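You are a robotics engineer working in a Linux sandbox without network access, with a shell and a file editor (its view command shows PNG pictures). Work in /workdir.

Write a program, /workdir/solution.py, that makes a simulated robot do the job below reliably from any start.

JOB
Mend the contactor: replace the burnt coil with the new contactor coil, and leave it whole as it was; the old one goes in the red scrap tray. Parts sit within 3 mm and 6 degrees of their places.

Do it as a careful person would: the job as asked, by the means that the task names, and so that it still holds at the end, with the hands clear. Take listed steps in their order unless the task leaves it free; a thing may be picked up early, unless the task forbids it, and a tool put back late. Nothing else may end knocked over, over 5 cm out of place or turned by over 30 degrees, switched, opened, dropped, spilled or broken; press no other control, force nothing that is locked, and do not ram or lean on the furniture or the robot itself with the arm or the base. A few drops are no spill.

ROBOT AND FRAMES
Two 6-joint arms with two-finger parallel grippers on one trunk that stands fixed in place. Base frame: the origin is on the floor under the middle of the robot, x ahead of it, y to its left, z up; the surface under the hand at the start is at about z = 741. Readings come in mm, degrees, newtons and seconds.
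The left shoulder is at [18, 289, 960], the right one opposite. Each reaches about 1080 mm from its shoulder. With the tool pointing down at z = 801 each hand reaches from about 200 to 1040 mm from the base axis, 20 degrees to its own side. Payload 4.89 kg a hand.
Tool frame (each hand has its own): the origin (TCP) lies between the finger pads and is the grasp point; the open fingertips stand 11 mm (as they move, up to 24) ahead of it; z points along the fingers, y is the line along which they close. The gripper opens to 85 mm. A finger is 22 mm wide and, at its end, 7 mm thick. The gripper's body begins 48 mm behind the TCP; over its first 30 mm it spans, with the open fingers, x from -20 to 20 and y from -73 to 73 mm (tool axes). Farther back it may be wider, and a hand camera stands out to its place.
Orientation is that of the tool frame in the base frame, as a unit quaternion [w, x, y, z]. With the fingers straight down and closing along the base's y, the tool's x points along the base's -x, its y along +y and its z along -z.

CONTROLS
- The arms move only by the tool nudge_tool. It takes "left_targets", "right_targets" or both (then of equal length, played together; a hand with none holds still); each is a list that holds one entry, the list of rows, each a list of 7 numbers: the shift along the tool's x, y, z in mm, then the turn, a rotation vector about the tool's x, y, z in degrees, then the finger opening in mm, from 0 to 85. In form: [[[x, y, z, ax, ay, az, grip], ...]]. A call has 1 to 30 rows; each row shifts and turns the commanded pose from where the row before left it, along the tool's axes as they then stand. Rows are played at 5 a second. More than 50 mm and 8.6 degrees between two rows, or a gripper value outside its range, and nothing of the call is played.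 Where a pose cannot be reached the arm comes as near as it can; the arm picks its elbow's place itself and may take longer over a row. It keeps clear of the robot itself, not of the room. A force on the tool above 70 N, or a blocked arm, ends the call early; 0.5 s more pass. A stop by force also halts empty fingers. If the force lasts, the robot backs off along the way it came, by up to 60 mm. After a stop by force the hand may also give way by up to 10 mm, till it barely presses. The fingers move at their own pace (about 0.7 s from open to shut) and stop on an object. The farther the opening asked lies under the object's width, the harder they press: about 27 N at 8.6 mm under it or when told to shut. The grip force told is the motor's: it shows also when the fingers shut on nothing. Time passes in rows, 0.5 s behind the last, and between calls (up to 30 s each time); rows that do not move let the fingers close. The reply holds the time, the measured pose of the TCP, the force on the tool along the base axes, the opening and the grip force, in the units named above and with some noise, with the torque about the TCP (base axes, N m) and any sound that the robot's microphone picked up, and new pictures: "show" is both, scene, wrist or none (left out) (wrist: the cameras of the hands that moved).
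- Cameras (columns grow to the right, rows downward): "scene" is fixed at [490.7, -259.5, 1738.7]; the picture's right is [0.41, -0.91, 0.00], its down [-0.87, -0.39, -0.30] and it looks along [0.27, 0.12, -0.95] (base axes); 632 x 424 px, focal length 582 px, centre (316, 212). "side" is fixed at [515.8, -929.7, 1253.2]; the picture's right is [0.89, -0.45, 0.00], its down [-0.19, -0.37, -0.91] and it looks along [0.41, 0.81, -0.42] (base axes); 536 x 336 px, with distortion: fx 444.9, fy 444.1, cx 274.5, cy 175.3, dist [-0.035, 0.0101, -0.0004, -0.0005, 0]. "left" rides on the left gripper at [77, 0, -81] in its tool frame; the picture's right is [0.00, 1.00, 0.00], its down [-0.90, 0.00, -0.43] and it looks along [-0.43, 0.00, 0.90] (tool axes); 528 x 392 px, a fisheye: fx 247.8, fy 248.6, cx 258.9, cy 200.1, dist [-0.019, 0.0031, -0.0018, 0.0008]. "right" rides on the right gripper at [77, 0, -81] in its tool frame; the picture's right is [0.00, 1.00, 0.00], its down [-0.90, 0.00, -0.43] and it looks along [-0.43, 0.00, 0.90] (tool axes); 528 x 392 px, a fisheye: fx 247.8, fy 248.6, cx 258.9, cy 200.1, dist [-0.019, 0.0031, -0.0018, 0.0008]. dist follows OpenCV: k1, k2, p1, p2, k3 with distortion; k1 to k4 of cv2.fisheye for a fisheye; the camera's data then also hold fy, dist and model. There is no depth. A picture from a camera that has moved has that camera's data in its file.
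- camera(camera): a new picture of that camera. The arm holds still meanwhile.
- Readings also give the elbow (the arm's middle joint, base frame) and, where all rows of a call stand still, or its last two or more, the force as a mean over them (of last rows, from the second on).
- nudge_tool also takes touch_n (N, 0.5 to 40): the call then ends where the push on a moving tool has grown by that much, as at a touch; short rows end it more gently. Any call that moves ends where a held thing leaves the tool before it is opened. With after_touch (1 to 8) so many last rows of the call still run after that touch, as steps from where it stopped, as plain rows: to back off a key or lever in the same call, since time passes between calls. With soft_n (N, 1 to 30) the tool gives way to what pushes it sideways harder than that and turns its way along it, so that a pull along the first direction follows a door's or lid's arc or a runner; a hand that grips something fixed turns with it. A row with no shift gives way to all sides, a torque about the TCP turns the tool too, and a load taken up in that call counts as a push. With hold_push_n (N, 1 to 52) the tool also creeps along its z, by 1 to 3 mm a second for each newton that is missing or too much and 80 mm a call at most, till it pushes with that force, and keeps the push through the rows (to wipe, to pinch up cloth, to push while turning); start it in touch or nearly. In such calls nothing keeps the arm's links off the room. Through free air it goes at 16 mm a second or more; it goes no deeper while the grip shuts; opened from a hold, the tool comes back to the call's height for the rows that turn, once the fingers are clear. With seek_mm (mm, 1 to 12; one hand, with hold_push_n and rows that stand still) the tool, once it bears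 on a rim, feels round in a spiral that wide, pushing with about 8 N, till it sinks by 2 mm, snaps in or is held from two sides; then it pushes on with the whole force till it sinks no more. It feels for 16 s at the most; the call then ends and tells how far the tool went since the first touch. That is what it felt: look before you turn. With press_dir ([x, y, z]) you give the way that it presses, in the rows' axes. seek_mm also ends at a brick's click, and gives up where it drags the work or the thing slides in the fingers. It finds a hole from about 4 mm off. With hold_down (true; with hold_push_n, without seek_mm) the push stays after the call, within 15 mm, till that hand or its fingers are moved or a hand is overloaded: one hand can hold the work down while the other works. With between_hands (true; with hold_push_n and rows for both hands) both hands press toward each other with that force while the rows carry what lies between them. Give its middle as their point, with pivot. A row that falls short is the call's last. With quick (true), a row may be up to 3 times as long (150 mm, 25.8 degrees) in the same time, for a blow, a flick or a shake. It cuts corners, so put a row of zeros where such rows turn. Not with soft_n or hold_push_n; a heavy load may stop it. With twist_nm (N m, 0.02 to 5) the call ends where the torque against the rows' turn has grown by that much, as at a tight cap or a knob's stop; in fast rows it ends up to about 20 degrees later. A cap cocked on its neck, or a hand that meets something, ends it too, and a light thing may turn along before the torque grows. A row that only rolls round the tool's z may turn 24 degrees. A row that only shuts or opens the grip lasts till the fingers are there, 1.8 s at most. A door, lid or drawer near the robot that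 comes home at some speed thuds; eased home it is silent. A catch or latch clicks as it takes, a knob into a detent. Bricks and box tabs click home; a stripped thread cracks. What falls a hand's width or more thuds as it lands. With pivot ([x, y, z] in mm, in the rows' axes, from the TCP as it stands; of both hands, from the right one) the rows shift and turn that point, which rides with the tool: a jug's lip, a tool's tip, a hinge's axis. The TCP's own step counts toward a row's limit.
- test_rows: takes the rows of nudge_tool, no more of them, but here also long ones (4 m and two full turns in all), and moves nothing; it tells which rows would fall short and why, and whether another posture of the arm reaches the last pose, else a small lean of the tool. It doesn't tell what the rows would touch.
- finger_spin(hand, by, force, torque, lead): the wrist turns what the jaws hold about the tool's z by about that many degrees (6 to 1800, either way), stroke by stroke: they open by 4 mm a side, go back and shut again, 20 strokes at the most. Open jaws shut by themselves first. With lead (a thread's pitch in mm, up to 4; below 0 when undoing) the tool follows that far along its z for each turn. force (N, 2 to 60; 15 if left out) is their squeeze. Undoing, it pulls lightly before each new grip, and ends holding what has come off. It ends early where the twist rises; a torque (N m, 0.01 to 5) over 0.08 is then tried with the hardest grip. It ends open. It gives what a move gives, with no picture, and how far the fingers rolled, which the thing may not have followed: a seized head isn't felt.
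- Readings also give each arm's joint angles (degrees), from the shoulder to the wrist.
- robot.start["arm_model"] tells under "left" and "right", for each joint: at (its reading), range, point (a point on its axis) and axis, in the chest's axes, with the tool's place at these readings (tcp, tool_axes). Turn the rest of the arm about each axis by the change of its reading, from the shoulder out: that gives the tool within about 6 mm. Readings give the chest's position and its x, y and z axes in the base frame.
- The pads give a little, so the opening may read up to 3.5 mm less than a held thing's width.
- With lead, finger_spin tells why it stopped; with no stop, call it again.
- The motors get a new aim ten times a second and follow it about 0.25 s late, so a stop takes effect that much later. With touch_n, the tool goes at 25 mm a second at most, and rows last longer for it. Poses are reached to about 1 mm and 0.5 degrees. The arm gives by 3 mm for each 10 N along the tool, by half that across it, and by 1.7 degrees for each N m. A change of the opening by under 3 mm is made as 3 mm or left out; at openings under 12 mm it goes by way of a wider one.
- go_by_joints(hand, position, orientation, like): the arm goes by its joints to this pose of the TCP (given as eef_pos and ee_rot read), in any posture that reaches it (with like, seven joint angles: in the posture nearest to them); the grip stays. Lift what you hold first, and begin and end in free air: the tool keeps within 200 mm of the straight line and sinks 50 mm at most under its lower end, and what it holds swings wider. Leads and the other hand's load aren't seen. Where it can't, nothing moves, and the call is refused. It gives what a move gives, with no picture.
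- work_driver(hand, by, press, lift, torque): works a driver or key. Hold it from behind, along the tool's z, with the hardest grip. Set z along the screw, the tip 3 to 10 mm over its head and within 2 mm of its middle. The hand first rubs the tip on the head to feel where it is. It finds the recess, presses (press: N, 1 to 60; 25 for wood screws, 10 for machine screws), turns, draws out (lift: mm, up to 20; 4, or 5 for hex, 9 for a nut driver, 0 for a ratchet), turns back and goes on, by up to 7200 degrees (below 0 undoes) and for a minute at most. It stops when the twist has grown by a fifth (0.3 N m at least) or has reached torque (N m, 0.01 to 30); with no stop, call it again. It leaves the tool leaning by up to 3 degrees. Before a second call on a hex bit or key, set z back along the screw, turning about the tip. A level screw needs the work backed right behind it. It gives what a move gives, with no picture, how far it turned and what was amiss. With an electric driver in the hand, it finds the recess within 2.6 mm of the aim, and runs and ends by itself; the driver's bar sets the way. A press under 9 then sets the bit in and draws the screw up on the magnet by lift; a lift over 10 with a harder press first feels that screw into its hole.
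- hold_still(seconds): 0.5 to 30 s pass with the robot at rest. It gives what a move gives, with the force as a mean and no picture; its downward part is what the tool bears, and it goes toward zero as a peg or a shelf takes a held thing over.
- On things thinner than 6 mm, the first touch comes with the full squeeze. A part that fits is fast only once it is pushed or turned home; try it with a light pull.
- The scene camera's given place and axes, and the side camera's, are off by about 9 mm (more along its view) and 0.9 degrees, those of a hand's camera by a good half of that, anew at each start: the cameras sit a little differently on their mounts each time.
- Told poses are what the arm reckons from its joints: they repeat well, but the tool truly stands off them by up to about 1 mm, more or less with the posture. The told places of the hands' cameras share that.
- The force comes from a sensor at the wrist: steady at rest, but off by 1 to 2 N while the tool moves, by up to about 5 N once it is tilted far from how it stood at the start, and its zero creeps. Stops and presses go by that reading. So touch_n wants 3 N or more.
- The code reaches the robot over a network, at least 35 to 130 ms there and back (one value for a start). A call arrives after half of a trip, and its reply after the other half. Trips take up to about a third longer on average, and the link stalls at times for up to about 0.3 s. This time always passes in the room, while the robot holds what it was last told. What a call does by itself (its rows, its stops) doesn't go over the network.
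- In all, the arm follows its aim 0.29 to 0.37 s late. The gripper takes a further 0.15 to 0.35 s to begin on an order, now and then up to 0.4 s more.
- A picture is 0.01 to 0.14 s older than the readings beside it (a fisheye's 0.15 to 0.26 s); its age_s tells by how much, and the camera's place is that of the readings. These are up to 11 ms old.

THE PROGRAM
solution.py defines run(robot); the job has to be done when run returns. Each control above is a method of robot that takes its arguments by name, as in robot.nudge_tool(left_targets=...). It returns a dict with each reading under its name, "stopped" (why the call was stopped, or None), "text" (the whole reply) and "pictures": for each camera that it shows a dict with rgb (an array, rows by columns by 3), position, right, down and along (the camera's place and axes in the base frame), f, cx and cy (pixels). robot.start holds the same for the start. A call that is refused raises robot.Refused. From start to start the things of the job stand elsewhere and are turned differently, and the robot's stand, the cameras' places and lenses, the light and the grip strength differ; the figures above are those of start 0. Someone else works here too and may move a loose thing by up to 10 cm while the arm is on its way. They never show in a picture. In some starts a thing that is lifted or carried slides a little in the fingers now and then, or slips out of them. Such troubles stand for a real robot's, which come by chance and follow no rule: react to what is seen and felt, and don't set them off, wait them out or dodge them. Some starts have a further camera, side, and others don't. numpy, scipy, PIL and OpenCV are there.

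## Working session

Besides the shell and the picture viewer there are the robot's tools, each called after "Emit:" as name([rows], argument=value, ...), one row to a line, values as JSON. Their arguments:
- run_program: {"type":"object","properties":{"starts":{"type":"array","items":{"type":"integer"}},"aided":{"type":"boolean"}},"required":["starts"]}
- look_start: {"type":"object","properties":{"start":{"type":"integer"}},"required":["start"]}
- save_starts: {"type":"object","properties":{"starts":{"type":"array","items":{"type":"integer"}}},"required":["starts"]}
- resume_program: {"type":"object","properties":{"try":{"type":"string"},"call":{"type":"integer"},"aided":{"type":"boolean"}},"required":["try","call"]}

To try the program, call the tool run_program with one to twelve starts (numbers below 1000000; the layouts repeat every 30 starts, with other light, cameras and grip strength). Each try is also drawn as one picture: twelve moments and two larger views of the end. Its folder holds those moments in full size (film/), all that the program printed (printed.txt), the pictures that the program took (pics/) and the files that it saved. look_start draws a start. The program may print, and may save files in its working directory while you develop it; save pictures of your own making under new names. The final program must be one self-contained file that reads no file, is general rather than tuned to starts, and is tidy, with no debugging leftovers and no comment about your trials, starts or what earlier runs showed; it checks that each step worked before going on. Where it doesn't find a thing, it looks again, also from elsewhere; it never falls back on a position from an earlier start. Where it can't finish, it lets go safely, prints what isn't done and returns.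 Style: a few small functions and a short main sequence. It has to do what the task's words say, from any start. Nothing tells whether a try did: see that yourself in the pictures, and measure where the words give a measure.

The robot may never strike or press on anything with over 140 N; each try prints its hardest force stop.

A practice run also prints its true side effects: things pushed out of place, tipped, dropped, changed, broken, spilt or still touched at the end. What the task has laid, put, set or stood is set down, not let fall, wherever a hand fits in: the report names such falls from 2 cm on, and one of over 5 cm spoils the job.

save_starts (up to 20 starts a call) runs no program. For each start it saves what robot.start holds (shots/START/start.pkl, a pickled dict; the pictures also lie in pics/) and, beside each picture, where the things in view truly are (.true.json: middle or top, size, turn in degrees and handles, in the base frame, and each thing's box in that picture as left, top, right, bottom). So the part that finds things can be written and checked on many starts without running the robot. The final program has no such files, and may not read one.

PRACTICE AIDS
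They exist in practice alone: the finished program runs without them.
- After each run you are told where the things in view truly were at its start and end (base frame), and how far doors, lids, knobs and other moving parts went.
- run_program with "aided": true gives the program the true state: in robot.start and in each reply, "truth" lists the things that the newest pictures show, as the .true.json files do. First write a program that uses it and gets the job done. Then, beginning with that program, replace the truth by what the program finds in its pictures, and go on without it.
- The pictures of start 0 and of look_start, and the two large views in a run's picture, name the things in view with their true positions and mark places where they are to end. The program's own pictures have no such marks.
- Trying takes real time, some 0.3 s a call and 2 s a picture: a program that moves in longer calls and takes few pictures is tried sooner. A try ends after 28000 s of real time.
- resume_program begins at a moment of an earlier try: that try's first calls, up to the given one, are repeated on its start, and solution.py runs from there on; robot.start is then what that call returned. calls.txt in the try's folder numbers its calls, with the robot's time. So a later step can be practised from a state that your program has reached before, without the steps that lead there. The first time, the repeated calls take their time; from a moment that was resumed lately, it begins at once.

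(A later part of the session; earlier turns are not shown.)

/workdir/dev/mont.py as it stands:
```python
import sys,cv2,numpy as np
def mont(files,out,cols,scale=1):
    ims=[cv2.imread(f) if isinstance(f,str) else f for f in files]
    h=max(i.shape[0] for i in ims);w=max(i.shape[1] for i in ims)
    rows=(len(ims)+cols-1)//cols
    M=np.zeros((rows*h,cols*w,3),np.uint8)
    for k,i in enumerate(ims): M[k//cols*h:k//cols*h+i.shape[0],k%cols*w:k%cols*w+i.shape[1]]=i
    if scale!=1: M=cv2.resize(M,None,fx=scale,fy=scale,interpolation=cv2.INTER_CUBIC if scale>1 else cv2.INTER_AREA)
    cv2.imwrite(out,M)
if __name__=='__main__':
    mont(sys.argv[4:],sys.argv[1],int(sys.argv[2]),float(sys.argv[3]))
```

View /workdir/dev/m1.png

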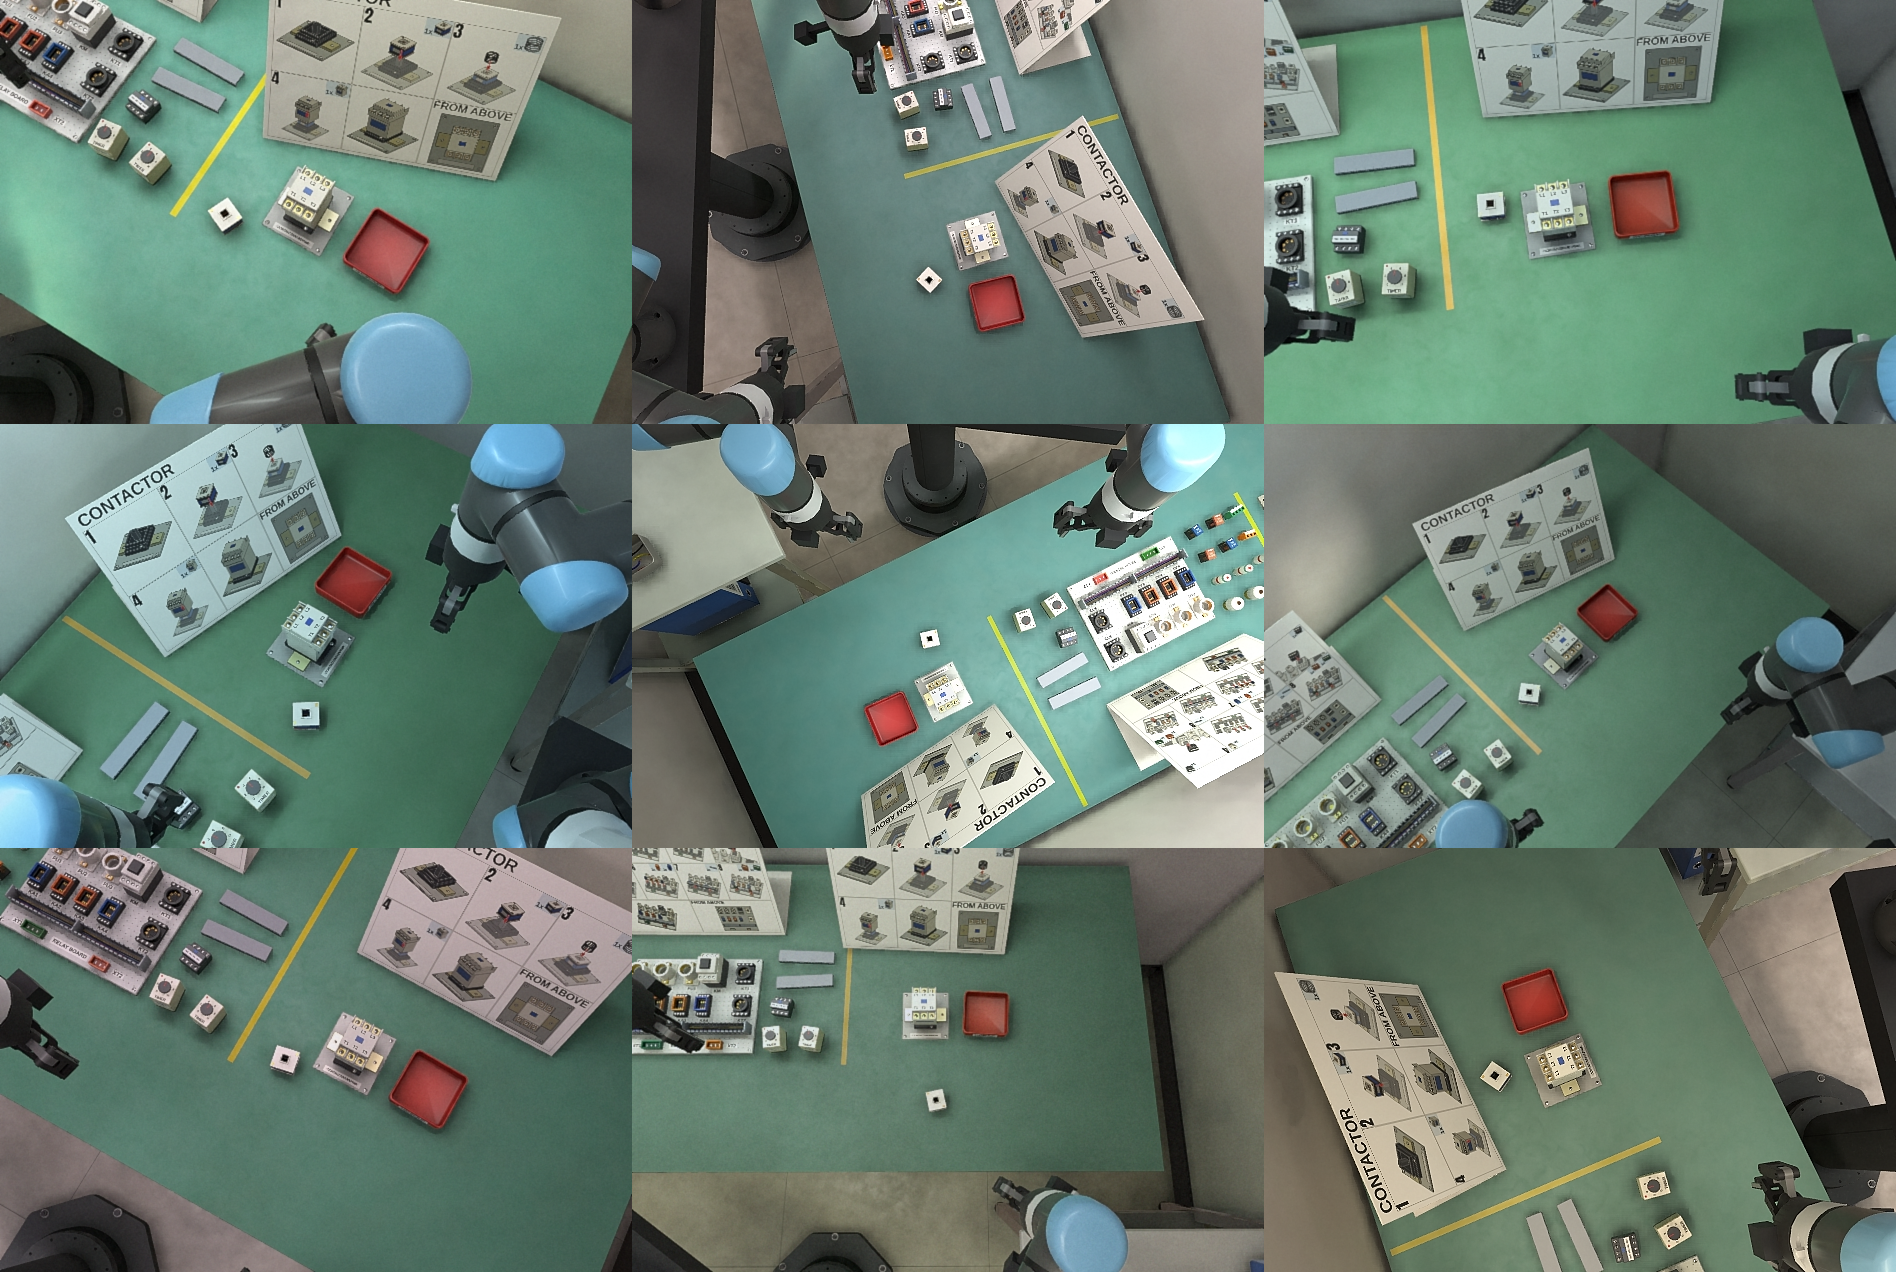

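View /workdir/dev/c.png

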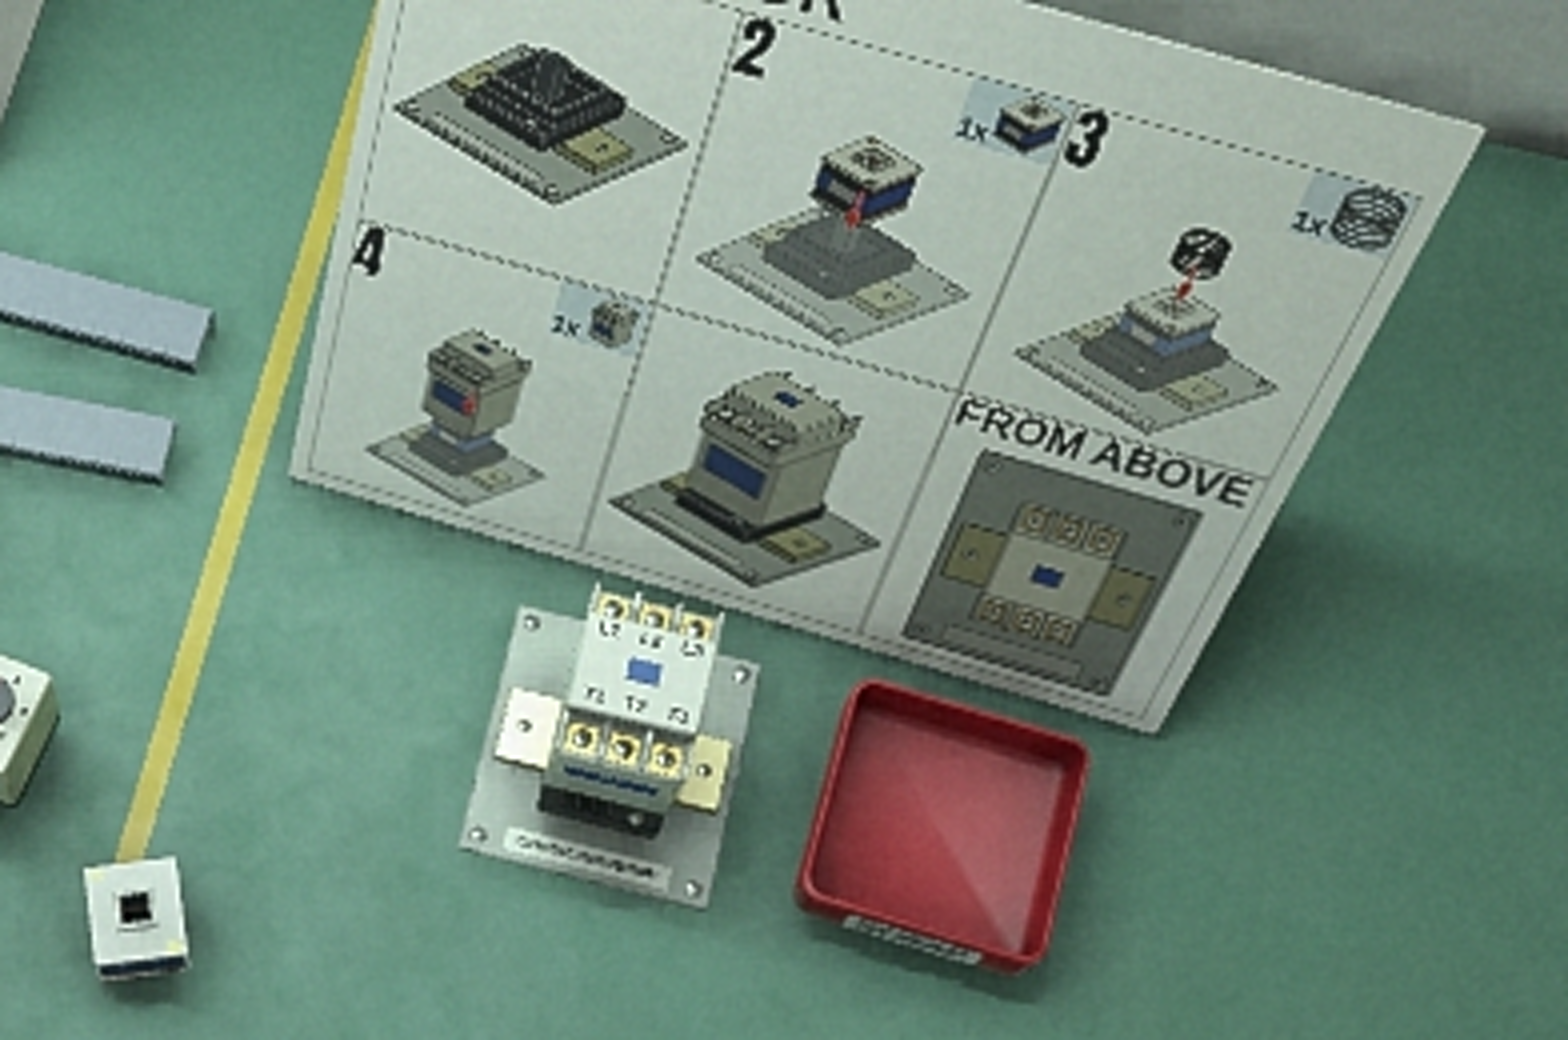

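```bash
cd /workdir; cat > dev/lib0.py <<'E'
import numpy as np, cv2, pickle, json
from scipy.spatial.transform import Rotation as Rot

def down(yaw, pitch=0.0):
    return Rot.from_euler('z', yaw, degrees=True) * Rot.from_euler('y', 180 + pitch, degrees=True)

class Hand:
    def __init__(s, robot, side):
        s.robot, s.side = robot, side
        s.read(robot.start)
        s.grip = 85.0 if s.width > 84 else max(0, s.width - 8)
        s.cp, s.cr = s.pos.copy(), s.rot
    def read(s, r):
        s.r = r
        s.pos = np.array(r[s.side + '_eef_pos'], float)
        s.rot = Rot.from_quat(r[s.side + '_ee_rot'], scalar_first=True)
        s.force = np.array(r[s.side + '_force'], float)
        s.width = r[s.side + '_grip_width']
    def log(s, tag=''):
        r = s.r
        e = (s.rot * down(0).inv()).as_euler('xyz', degrees=True)
        print(tag, 't', r['t'], 'pos', s.pos, 'cmd', s.cp.round(1), 'eul', e.round(1), 'F', s.force, 'T', r[s.side + '_ft_torque'], 'w', s.width, r[s.side + '_grasp_force'], 'stop', r['stopped'])
        extra = [l for l in r['text'].split('\n') if not l.startswith(('t:', 'left_', 'right_', 'chest'))]
        if extra: print('     ', extra)
    def nudge(s, rows, **kw):
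        r = s.robot.nudge_tool(**{s.side + '_targets': [[[float(v) for v in x] for x in rows]]}, **kw)
        s.read(r)
        return r
    def move(s, p=None, R=None, grip=None, step=40, still=0, **kw):
        p = s.cp if p is None else np.array(p, float)
        R = s.cr if R is None else R
        if grip is not None: s.grip = grip
        rv = (s.cr.inv() * R).as_rotvec(degrees=True)
        n = int(max(1, np.ceil(np.linalg.norm(p - s.cp) / step), np.ceil(np.linalg.norm(rv) / 8)))
        d = (p - s.cp) / n
        rows = []
        for i in range(n):
            Ri = s.cr * Rot.from_rotvec(rv * i / n, degrees=True)
            rows.append([*Ri.inv().apply(d), *(rv / n), s.grip])
        rows += [[0] * 6 + [s.grip]] * still
        for i in range(0, len(rows), 30):
            r = s.nudge(rows[i:i + 30], **kw)
            if r['stopped']: break
        if r['stopped']: s.cp, s.cr = s.pos.copy(), s.rot
        else: s.cp, s.cr = p.copy(), R
        return r
    def pic(s):
        r = s.robot.camera(camera=s.side)
        return r
    def view(s, target, dist, yaw, pitch=0, off=0):
        R = down(yaw, pitch)
        a = np.radians(25.5 - off)
        ray = np.array([-np.sin(a), 0, np.cos(a)])
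        s.move(np.array(target) - R.apply(np.array([77, 0, -81]) + ray * dist), R, still=2)
        s.log('view')
        return s.pic()

def thing(r, name):
    tr = r['truth']
    if isinstance(tr, dict): tr = tr['things']
    for t in tr:
        if t['name'] == name: return t
E
cat > dev/e1.py <<'E'
def run(robot):
    print(robot.start['truth'])
    h = Hand(robot, 'right')
    top = thing(robot.start, 'contactor top'); coil = thing(robot.start, 'contactor coil')
    c = np.array(top['centre']); yaw = top['yaw'] + 90
    f = np.array([np.cos(np.radians(yaw)), np.sin(np.radians(yaw)), 0]); l = np.array([-f[1], f[0], 0])
    r = h.view(c + [0, 0, 40], 190, yaw)
    print(r.keys(), r['text'], r.get('truth'))
    h.view(c + [0, 0, 40], 130, yaw)
    h.view(c + [0, 0, 40], 170, yaw, 25)
    h.view(c + [0, 0, 40], 190, yaw, -25)
    h.view(c, 190, yaw, -30)
    h.view(c, 190, yaw + 45, -30)
    h.view(c, 190, yaw + 85, -30)
    h.view(c + [0, 0, 60], 190, yaw, -30)
    for dy in (100, -30, -160):
        h.view(c + f * 230 + l * dy + [0, 0, 130], 190, yaw, -30)
    k = np.array(coil['centre'])
    h.view(k + [0, 0, 150], 150, yaw, 0)
    for a in (-90, 0, 90):
        h.view(k + [0, 0, 150], 150, coil['yaw'] - 180 + a, -20)
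        h.view(k, 160, coil['yaw'] - 180 + a, -20)
        h.view(k + [0, 0, 150], 150, coil['yaw'] - 180 + a, -20)
E
cat dev/lib0.py dev/e1.py > solution.py
```

```text
(no output)
```

Emit:
run_program(starts=[1], aided=true)

```text
start 1: the program ran to its end; ended at 52 s after 42 calls; force stops 0; side effects: none; picture: runs/003_start1/film.png
truly, at the start (base frame, mm): contactor coil middle [637.0, -233.0, 760.0], turned 167.0 degrees; contactor top middle [740.0, -329.0, 807.0], turned -79.0 degrees; scrap top [768.0, -476.0, 747.0], turned -82.0 degrees; plug-in timer middle [603.0, 9.0, 777.0], turned -72.0 degrees; plug-in timer middle [619.0, -77.0, 777.0], turned -87.0 degrees; auxiliary contact block middle [692.0, 24.0, 761.0], turned -88.0 degrees; duct cover middle [771.0, -10.0, 749.0], turned -76.0 degrees; red scrap tray middle [768.0, -476.0, 757.0], turned -82.0 degrees; duct cover middle [838.0, 3.0, 749.0], turned -81.0 degrees
truly, at the end (base frame, mm): contactor coil middle [637.0, -233.0, 760.0], turned 167.0 degrees; contactor top middle [740.0, -329.0, 807.0], turned -79.0 degrees; scrap top [768.0, -476.0, 747.0], turned -82.0 degrees; plug-in timer middle [619.0, -77.0, 777.0], turned -87.0 degrees; plug-in timer middle [603.0, 9.0, 777.0], turned -72.0 degrees; auxiliary contact block middle [692.0, 24.0, 761.0], turned -88.0 degrees; duct cover middle [771.0, -10.0, 749.0], turned -76.0 degrees; red scrap tray middle [768.0, -476.0, 757.0], turned -82.0 degrees; leaflet middle [977.0, -313.0, 876.0], turned -61.0 degrees; duct cover middle [838.0, 3.0, 749.0], turned -81.0 degrees
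60.0]"]
view t 25.4 pos [ 948.1 -451.  1012.9] cmd [ 947.8 -451.6 1013. ] eul [ -0.  -30.2  11.2] F [-0.4 -0.8 -1.2] T [0.11, -0.08, 0.04] w 85.3 0.0 stop None
      ["right joints allow a turn about the tool's z of: [190.0, -150.0]"]
view t 28.6 pos [ 649.  -230.4  964.2] cmd [ 649.2 -230.6  964.4] eul [-0.2 -0.1 10.9] F [ 0.3 -0.5 -0.3] T [0.07, 0.03, -0.01] w 85.3 0.1 stop None
      ["right joints allow a turn about the tool's z of: [180.0, -170.0]"]
view t 32.8 pos [ 638.4 -225.6  965.5] cmd [ 638.6 -226.2  965.4] eul [   0.2  -20.1 -103. ] F [1.6 0.2 0.1] T [-0.01, 0.2, -0.06] w 85.3 0.0 stop None
      ["right joints allow a turn about the tool's z of: [50.0, -290.0]"]
view t 34.8 pos [ 639.8 -219.4  822.2] cmd [ 640.2 -219.3  822.4] eul [   0.2  -20.1 -103. ] F [1.9 0.3 0.3] T [-0.02, 0.23, -0.04] w 85.3 0.0 stop None
      ["right joints allow a turn about the tool's z of: [50.0, -290.0]"]
view t 36.8 pos [ 637.9 -226.   965.3] cmd [ 638.6 -226.2  965.4] eul [   0.2  -20.1 -103. ] F [ 1.6  0.3 -0.4] T [-0.06, 0.2, -0.06] w 85.3 0.0 stop None
      ["right joints allow a turn about the tool's z of: [50.0, -290.0]"]
view t 40.4 pos [ 630.5 -231.3  965. ] cmd [ 630.2 -231.4  965.4] eul [  0.  -20.  -12.7] F [ 0.6 -0.8 -0.9] T [0.09, 0.07, 0.02] w 85.3 0.1 stop None
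      ["right joints allow a turn about the tool's z of: [150.0, -190.0]"]
view t 42.4 pos [ 623.1 -229.7  821.9] cmd [ 623.3 -229.8  822.4] eul [  0.  -20.  -12.7] F [ 0.  -0.7 -0.3] T [0.08, 0.02, 0.04] w 85.3 0.0 stop None
      ["right joints allow a turn about the tool's z of: [150.0, -190.0]"]
view t 44.4 pos [ 630.3 -231.8  965.5] cmd [ 630.2 -231.4  965.4] eul [  0.  -20.  -12.7] F [-0.1 -1.3 -1.2] T [0.16, -0.05, 0.05] w 85.3 0.0 stop None
      ["right joints allow a turn about the tool's z of: [150.0, -190.0]"]
view t 48.0 pos [ 635.3 -239.5  965.1] cmd [ 635.4 -239.8  965.4] eul [  0.  -20.3  77. ] F [-1.3 -0.4 -0.4] T [0.08, -0.17, -0.07] w 85.3 0.0 stop None
      ["right joints allow a turn about the tool's z of: [250.0, -90.0]"]
view t 50.0 pos [ 633.8 -246.4  822.2] cmd [ 633.8 -246.7  822.4] eul [ -0.2 -20.   77.1] F [-1.6 -0.8  0. ] T [0.11, -0.21, -0.08] w 85.3 0.0 stop None
      ["right joints allow a turn about the tool's z of: [250.0, -90.0]"]
view t 52.0 pos [ 635.  -240.1  965.1] cmd [ 635.4 -239.8  965.4] eul [ -0.2 -20.   77.1] F [-1.4 -0.5 -0.5] T [0.09, -0.18, -0.1] w 85.3 0.1 stop None
      ["right joints allow a turn about the tool's z of: [250.0, -90.0]"]
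```

```bash
cd /workdir; ls runs/003_start1 runs/003_start1/pics; head -c 5000 runs/003_start1/printed.txt | tail -c 3500; python3 dev/mont.py dev/m1.png 4 1 runs/003_start1/pics/*_right.png
```

```text
runs/003_start1:
calls.txt
film
film.png
pics
printed.txt
solution.py

runs/003_start1/pics:
000_left.json
000_left.png
000_right.json
000_right.png
000_scene.json
000_scene.png
000_side.json
000_side.png
002_right.json
002_right.png
004_right.json
004_right.png
007_right.json
007_right.png
009_right.json
009_right.png
011_right.json
011_right.png
014_right.json
014_right.png
016_right.json
016_right.png
019_right.json
019_right.png
021_right.json
021_right.png
023_right.json
023_right.png
026_right.json
026_right.png
028_right.json
028_right.png
031_right.json
031_right.png
033_right.json
033_right.png
035_right.json
035_right.png
038_right.json
038_right.png
040_right.json
040_right.png
042_right.json
042_right.png
045_right.json
045_right.png
047_right.json
047_right.png
049_right.json
049_right.png
, 'truth', 'pictures']) taken [{'name': 'contactor coil', 'centre': [637.0, -233.0, 760.0], 'size': [40.0, 44.0, 34.0], 'yaw': 167.0, 'tilt': 0, 'foot_top_z': [743.0, 777.0]}, {'name': 'contactor top', 'centre': [740.0, -329.0, 807.0], 'size': [56.0, 78.0, 80.0], 'yaw': -79.0, 'tilt': 0, 'foot_top_z': [767.0, 847.0]}, {'name': 'scrap', 'top': [768.0, -476.0, 747.0], 'size': [104.0, 104.0], 'yaw': -82.0}, {'name': 'red scrap tray', 'centre': [768.0, -476.0, 757.0], 'size': [110.0, 110.0, 28.0], 'yaw': -82.0, 'tilt': 0, 'foot_top_z': [743.0, 771.0]}, {'name': 'leaflet', 'centre': [977.0, -313.0, 876.0], 'size': [420.0, 193.0, 265.0], 'yaw': -61.0, 'tilt': 0, 'foot_top_z': [743.0, 1009.0]}, {'name': 'plug-in timer', 'centre': [603.0, 9.0, 777.0], 'size': [40.0, 50.0, 67.0],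 'yaw': -72.0, 'tilt': 0, 'foot_top_z': [743.0, 810.0]}, {'name': 'plug-in timer', 'centre': [619.0, -77.0, 777.0], 'size': [40.0, 50.0, 67.0], 'yaw': -87.0, 'tilt': 0, 'foot_top_z': [743.0, 810.0]}, {'name': 'auxiliary contact block', 'centre': [692.0, 24.0, 761.0], 'size': [44.0, 46.0, 36.0], 'yaw': -88.0, 'tilt': 0, 'foot_top_z': [743.0, 779.0]}, {'name': 'duct cover', 'centre': [771.0, -10.0, 749.0], 'size': [142.0, 31.0, 12.0], 'yaw': -76.0, 'tilt': 0, 'foot_top_z': [743.0, 755.0]}, {'name': 'duct cover', 'centre': [838.0, 3.0, 749.0], 'size': [142.0, 31.0, 12.0], 'yaw': -81.0, 'tilt': 0, 'foot_top_z': [743.0, 755.0]}]
view t 4.6 pos [ 760.7 -325.3  883.3] cmd [ 760.6 -325.   883.3] eul [-0.2  0.  11. ] F [-0.3 -0.2  0. ] T [0.03, -0.05, 0.01] w 85.3 0.1 stop None
      ["right joints allow a turn about the tool's z of: [190.0, -160.0]"]
view t 6.6 pos [ 773.6 -322.6  911.4] cmd [ 773.4 -322.5  911. ] eul [ 0.1 24.8 10.9] F [0.9 1.  0.1] T [-0.12, 0.05, 0.05] w 85.3 0.1 stop None
      ["right joints allow a turn about the tool's z of: [180.0, -160.0]"]
view t 9.2 pos [ 698.4 -337.6  927. ] cmd [ 698.2 -337.1  927. ] eul [  0.1 -24.9  10.9] F [ 0.2 -0.7 -0.9] T [0.1, 0.01, 0.03] w 85.3 0.0 stop None
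      ["right joints allow a turn about the tool's z of: [190.0, -150.0]"]
view t 10.8 pos [ 691.7 -338.8  882.8] cmd [ 691.5 -338.4  883. ] eul [  0.  -30.   10.9] F [-0.3 -1.  -0.5] T [0.13, -0.03, 0.05] w 85.3 0.0 stop None
      ["right joints allow a turn about the tool's z of: [190.0, -150.0]"]
view t 13.2 pos [ 712.1 -370.5  882.7] cmd [ 712.4 -370.   883. ] eul [ -0.1 -30.   56. ] F [-1.8 -0.2 -0.6] T [0.06, -0.22, -0.14] w 85.3 0.0 stop None
      ["right joints allow a turn about the tool's z of: [240.0, -100.0]"]
view t 15.4 pos [ 744.5 -377.6  883.2] cmd [ 745.2 -378.1  883. ] eul [ -0.4 -29.9  96.1] F [-2.5  0.4 -0.3] T [-0.03, -0.31, -0.21] w 85.3 0.1 stop None
      ["right joints allow a turn about the tool's z of: [290.0, -50.0]"]
view t 18.8 pos [ 691.6 -338.1  942.9] cmd [ 691.5 -338.4  943. ] eul [ -0.  -30.2  11.2] F [-0.2 -1.1 -1.2] T [0.16, -0.07, 0.05] w 85.3 0.1 stop None
      ["right joints allow a turn about the tool's z of: [190.0, -150.0]"]
view t 21.4 pos [ 897.9 -196.1 1012.8] cmd [ 898.2 -196.4 1013. ] eul [ -0.  -30.1  11.2] F [-0.7 -1.5 -1.1] T [0.16, -0.13, 0.07] w 85.3 0.1 stop None
      ["right joints allow a turn about the tool's z of: [180.0, -170.0]"]
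view t 23.4 pos [ 923.5 -323.9 1013. ] cmd [ 923. -324. 1013.] eul [ -0.  -30.2  11.2] F [-0.5 -0.9 -0.7] T [0.11, -0.06, 0.03] w 85.3 0.0 stop None
      ["right joints allow a turn about the tool's z of: [180.0, -160.0]"]
view t 25.4 pos [ 948.1 -451.  1012.9] cmd [ 947.8 -451.6 1
```

View /workdir/dev/m1.png

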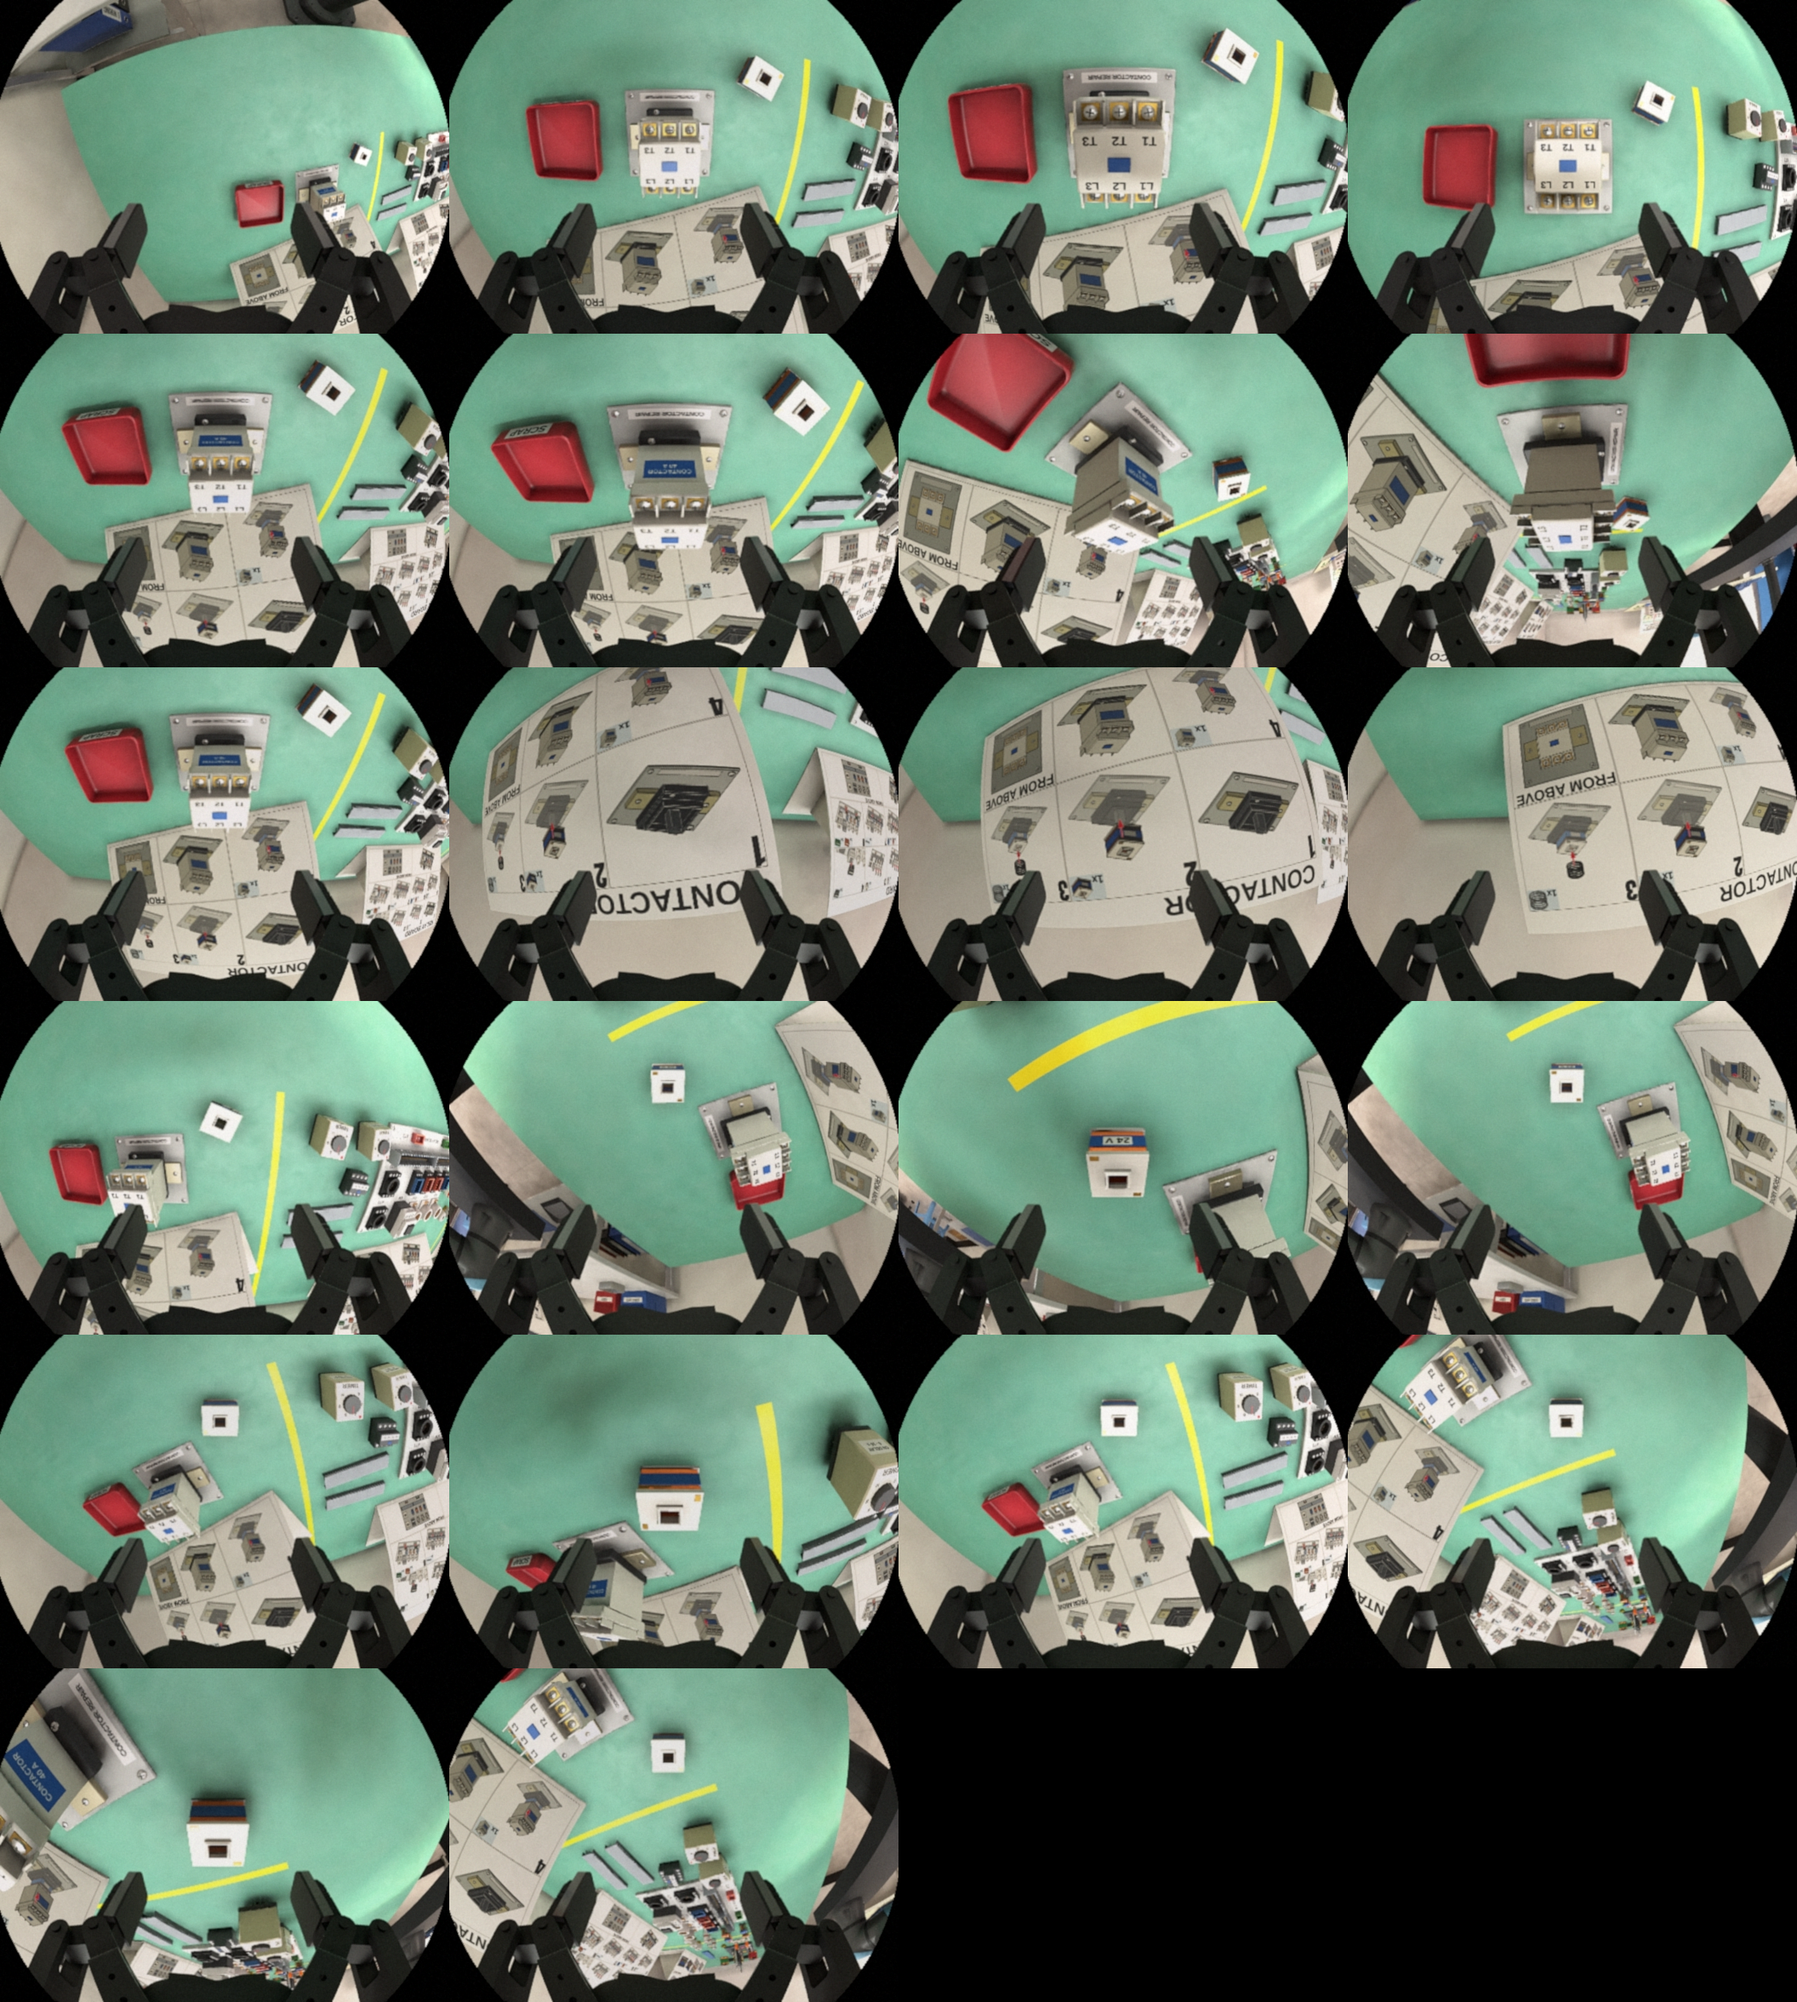

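```bash
cd /workdir; cat > dev/crop.py <<'E'
import sys,cv2,numpy as np
sys.path.insert(0,'dev')
from mont import mont
# usage: out cols size file:cx:cy:half ...
out,cols,size=sys.argv[1],int(sys.argv[2]),int(sys.argv[3])
L=[]
for a in sys.argv[4:]:
    f,cx,cy,h=a.split(':');cx,cy,h=float(cx),float(cy),float(h)
    i=cv2.imread(f);s=2*h/size
    M=np.array([[-s,0,cx+h],[0,-s,cy+h]])
    L.append(cv2.warpAffine(i,M,(size,size),flags=cv2.INTER_CUBIC|cv2.WARP_INVERSE_MAP))
mont(L,out,cols)
E
P=runs/003_start1/pics; python3 dev/crop.py dev/c.png 3 500 $P/021_right.png:285:160:80 $P/023_right.png:260:180:65 $P/026_right.png:265:205:55 $P/016_right.png:260:175:100 $P/014_right.png:260:160:105 $P/033_right.png:258:190:55
```

```text
(no output)
```

View /workdir/dev/c.png

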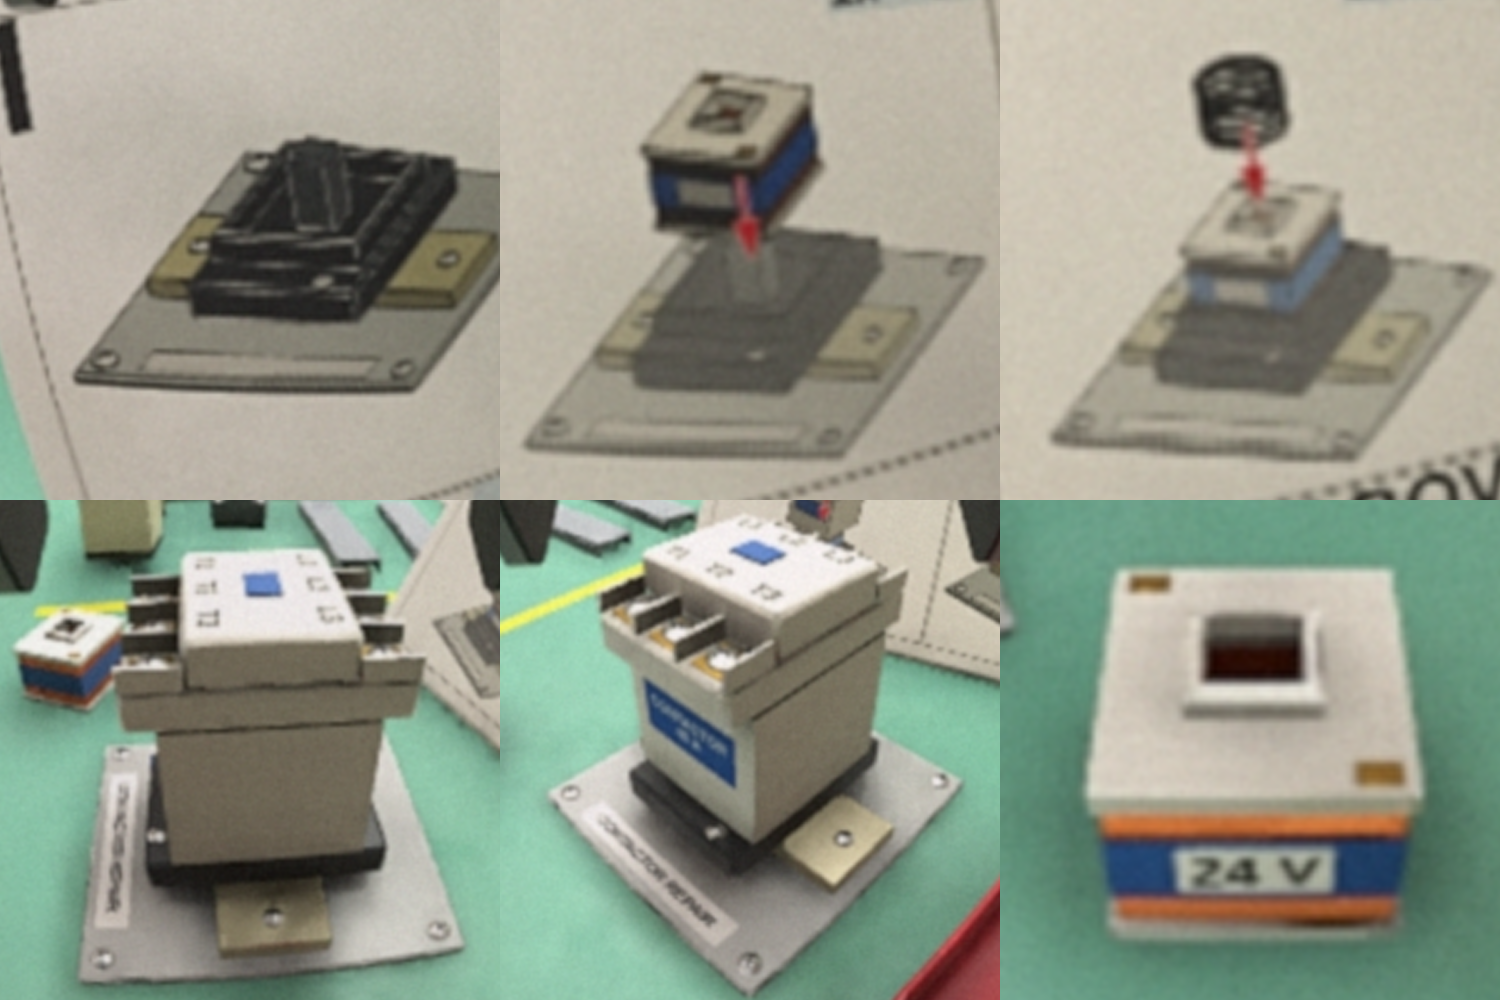

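```bash
cd /workdir; sed -i "s/if not l.startswith(('t:', 'left_', 'right_', 'chest'))/if not l.startswith(('t:', 'left_', 'right_', 'chest')) and 'joints allow' not in l/" dev/lib0.py
cat > dev/e2.py <<'E'
def show(r):
    for t in r['truth']:
        if any(k in t['name'] for k in ('coil','spring','contactor')): print('   ', t)
def run(robot):
    h = Hand(robot, 'right')
    top = thing(robot.start, 'contactor top'); coil = thing(robot.start, 'contactor coil')
    c = np.array(top['centre']); yaw = top['yaw'] + 90
    z0 = coil['foot_top_z'][0]
    c[2] = z0
    f = np.array([np.cos(np.radians(yaw)), np.sin(np.radians(yaw)), 0]); l = np.array([-f[1], f[0], 0]); Z = np.array([0,0,1.])
    h.move(c + Z*150, down(yaw))
    h.move(c + Z*85, step=15); h.log('at')
    h.move(grip=40, still=2); h.log('grip')
    h.pic()
    for i in range(10):
        h.move(h.cp + Z*2, still=2); h.log('pull')
    h.move(c + Z*170, step=10, still=2); h.log('up')
    show(h.pic()); robot.camera(camera='side')
    p = c - f*150 - l*80
    h.move(p + Z*170)
    h.move(p + Z*75, step=20)
    h.move(p + Z*50, step=2, touch_n=4); h.log('down')
    h.move(grip=85); h.log('open')
    h.move(p + Z*170)
    show(h.view(c + Z*60, 190, yaw))
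    h.view(c + Z*60, 140, yaw)
    h.view(c + Z*60, 150, yaw, 25)
    h.view(c + Z*50, 160, yaw, -30)
    h.view(c + Z*50, 160, yaw + 45, -30)
    h.view(c + Z*50, 160, yaw + 90, -30)
    h.view(c + Z*60, 190, yaw)
E
cat dev/lib0.py dev/e2.py > solution.py
```

```text
(no output)
```

Emit:
run_program(starts=[1], aided=true)

```text
start 1: the program ran to its end; ended at 51 s after 36 calls; force stops 0; side effects: none; picture: runs/004_start1/film.png
truly, at the start (base frame, mm): contactor coil middle [637.0, -233.0, 760.0], turned 167.0 degrees; contactor top middle [740.0, -329.0, 807.0], turned -79.0 degrees; scrap top [768.0, -476.0, 747.0], turned -82.0 degrees; plug-in timer middle [603.0, 9.0, 777.0], turned -72.0 degrees; plug-in timer middle [619.0, -77.0, 777.0], turned -87.0 degrees; auxiliary contact block middle [692.0, 24.0, 761.0], turned -88.0 degrees; duct cover middle [771.0, -10.0, 749.0], turned -76.0 degrees; red scrap tray middle [768.0, -476.0, 757.0], turned -82.0 degrees; duct cover middle [838.0, 3.0, 749.0], turned -81.0 degrees
truly, at the end (base frame, mm): contactor coil middle [637.0, -233.0, 760.0], turned 167.0 degrees; return spring middle [740.0, -329.0, 807.0], turned -79.0 degrees; contactor top middle [608.0, -437.0, 783.0], turned -79.0 degrees; burnt coil middle [740.0, -329.0, 784.0], turned -79.0 degrees; scrap top [768.0, -476.0, 747.0], turned -82.0 degrees; red scrap tray middle [768.0, -476.0, 757.0], turned -82.0 degrees; leaflet middle [977.0, -313.0, 876.0], turned -61.0 degrees; plug-in timer middle [619.0, -77.0, 777.0], turned -87.0 degrees; plug-in timer middle [603.0, 9.0, 777.0], turned -72.0 degrees; auxiliary contact block middle [692.0, 24.0, 761.0], turned -88.0 degrees; duct cover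 middle [771.0, -10.0, 749.0], turned -76.0 degrees; duct cover middle [838.0, 3.0, 749.0], turned -81.0 degrees
0, 891.0], 'size': [56.0, 78.0, 80.0], 'yaw': -79.0, 'tilt': 0, 'foot_top_z': [851.0, 931.0]}
    {'name': 'burnt coil', 'centre': [740.0, -329.0, 784.0], 'size': [40.0, 44.0, 34.0], 'yaw': -79.0, 'tilt': 0, 'foot_top_z': [767.0, 801.0]}
down t 30.7 pos [ 608.6 -436.4  804.6] cmd [ 608.6 -436.4  804.6] eul [ 0.   0.1 10.8] F [ 0.2 -0.4 -2.1] T [0.06, -0.03, 0.0] w 56.1 26.9 stop stopped in row 10 (right hand): the force on the tool changed by as much as was asked; the commanded pose now lies on the row's line, as far along as the tool got
      ["stopped in row 10 (right hand): the force on the tool changed by as much as was asked; the commanded pose now lies on the row's line, as far along as the tool got"]
open t 32.4 pos [ 608.6 -436.4  804.6] cmd [ 608.6 -436.4  804.6] eul [ 0.   0.1 10.8] F [ 0.  -0.2  0.3] T [0.02, 0.0, 0.01] w 85.3 0.1 stop None
view t 35.9 pos [ 734.  -329.5  893.5] cmd [ 735.3 -329.9  893.5] eul [ 0.2 -0.1 11.2] F [-0.3 -0.3 -0.3] T [0.04, -0.04, 0.0] w 85.3 0.1 stop None
    {'name': 'contactor coil', 'centre': [637.0, -233.0, 760.0], 'size': [40.0, 44.0, 34.0], 'yaw': 167.0, 'tilt': 0, 'foot_top_z': [743.0, 777.0]}
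    {'name': 'return spring', 'centre': [740.0, -329.0, 807.0], 'size': [31.0, 31.0, 20.0], 'yaw': -79.0, 'tilt': 0, 'foot_top_z': [797.0, 817.0]}
    {'name': 'contactor top', 'centre': [608.0, -437.0, 783.0], 'size': [56.0, 78.0, 80.0], 'yaw': -79.0, 'tilt': 0, 'foot_top_z': [743.0, 823.0]}
    {'name': 'burnt coil', 'centre': [740.0, -329.0, 784.0], 'size': [40.0, 44.0, 34.0], 'yaw': -79.0, 'tilt': 0, 'foot_top_z': [767.0, 801.0]}
view t 37.5 pos [ 755.7 -324.5  848. ] cmd [ 756.4 -325.8  848.4] eul [ 0.2 -0.1 11.2] F [-0.2 -0.4  0.1] T [0.05, -0.03, 0.0] w 85.3 0.1 stop None
view t 39.5 pos [ 773.1 -321.8  847.2] cmd [ 773.6 -322.5  847. ] eul [-0.1 24.8 11.3] F [0.5 1.  0.3] T [-0.13, -0.02, 0.07] w 85.3 0.1 stop None
view t 42.2 pos [ 715.2 -333.5  851.8] cmd [ 715.8 -333.7  852. ] eul [  0.3 -30.1  11. ] F [-0.2 -1.  -0.8] T [0.14, -0.04, 0.05] w 85.3 0.0 stop None
view t 44.6 pos [ 725.1 -348.8  851.8] cmd [ 726.2 -349.5  852. ] eul [ -0.4 -29.9  56.6] F [-2.  -0.9 -0.7] T [0.15, -0.24, -0.12] w 85.3 0.0 stop None
view t 47.0 pos [ 743.7 -352.7  851.9] cmd [ 744.7 -353.2  852. ] eul [  0.  -29.8 101.2] F [-2.  -0.1 -0.3] T [0.03, -0.25, -0.17] w 85.3 0.1 stop None
view t 50.6 pos [ 734.5 -329.5  892.8] cmd [ 735.3 -329.9  893.5] eul [-0.  -0.3 11.1] F [ 0.1 -0.5 -0.3] T [0.09, 0.0, -0.01] w 85.3 0.1 stop None
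```

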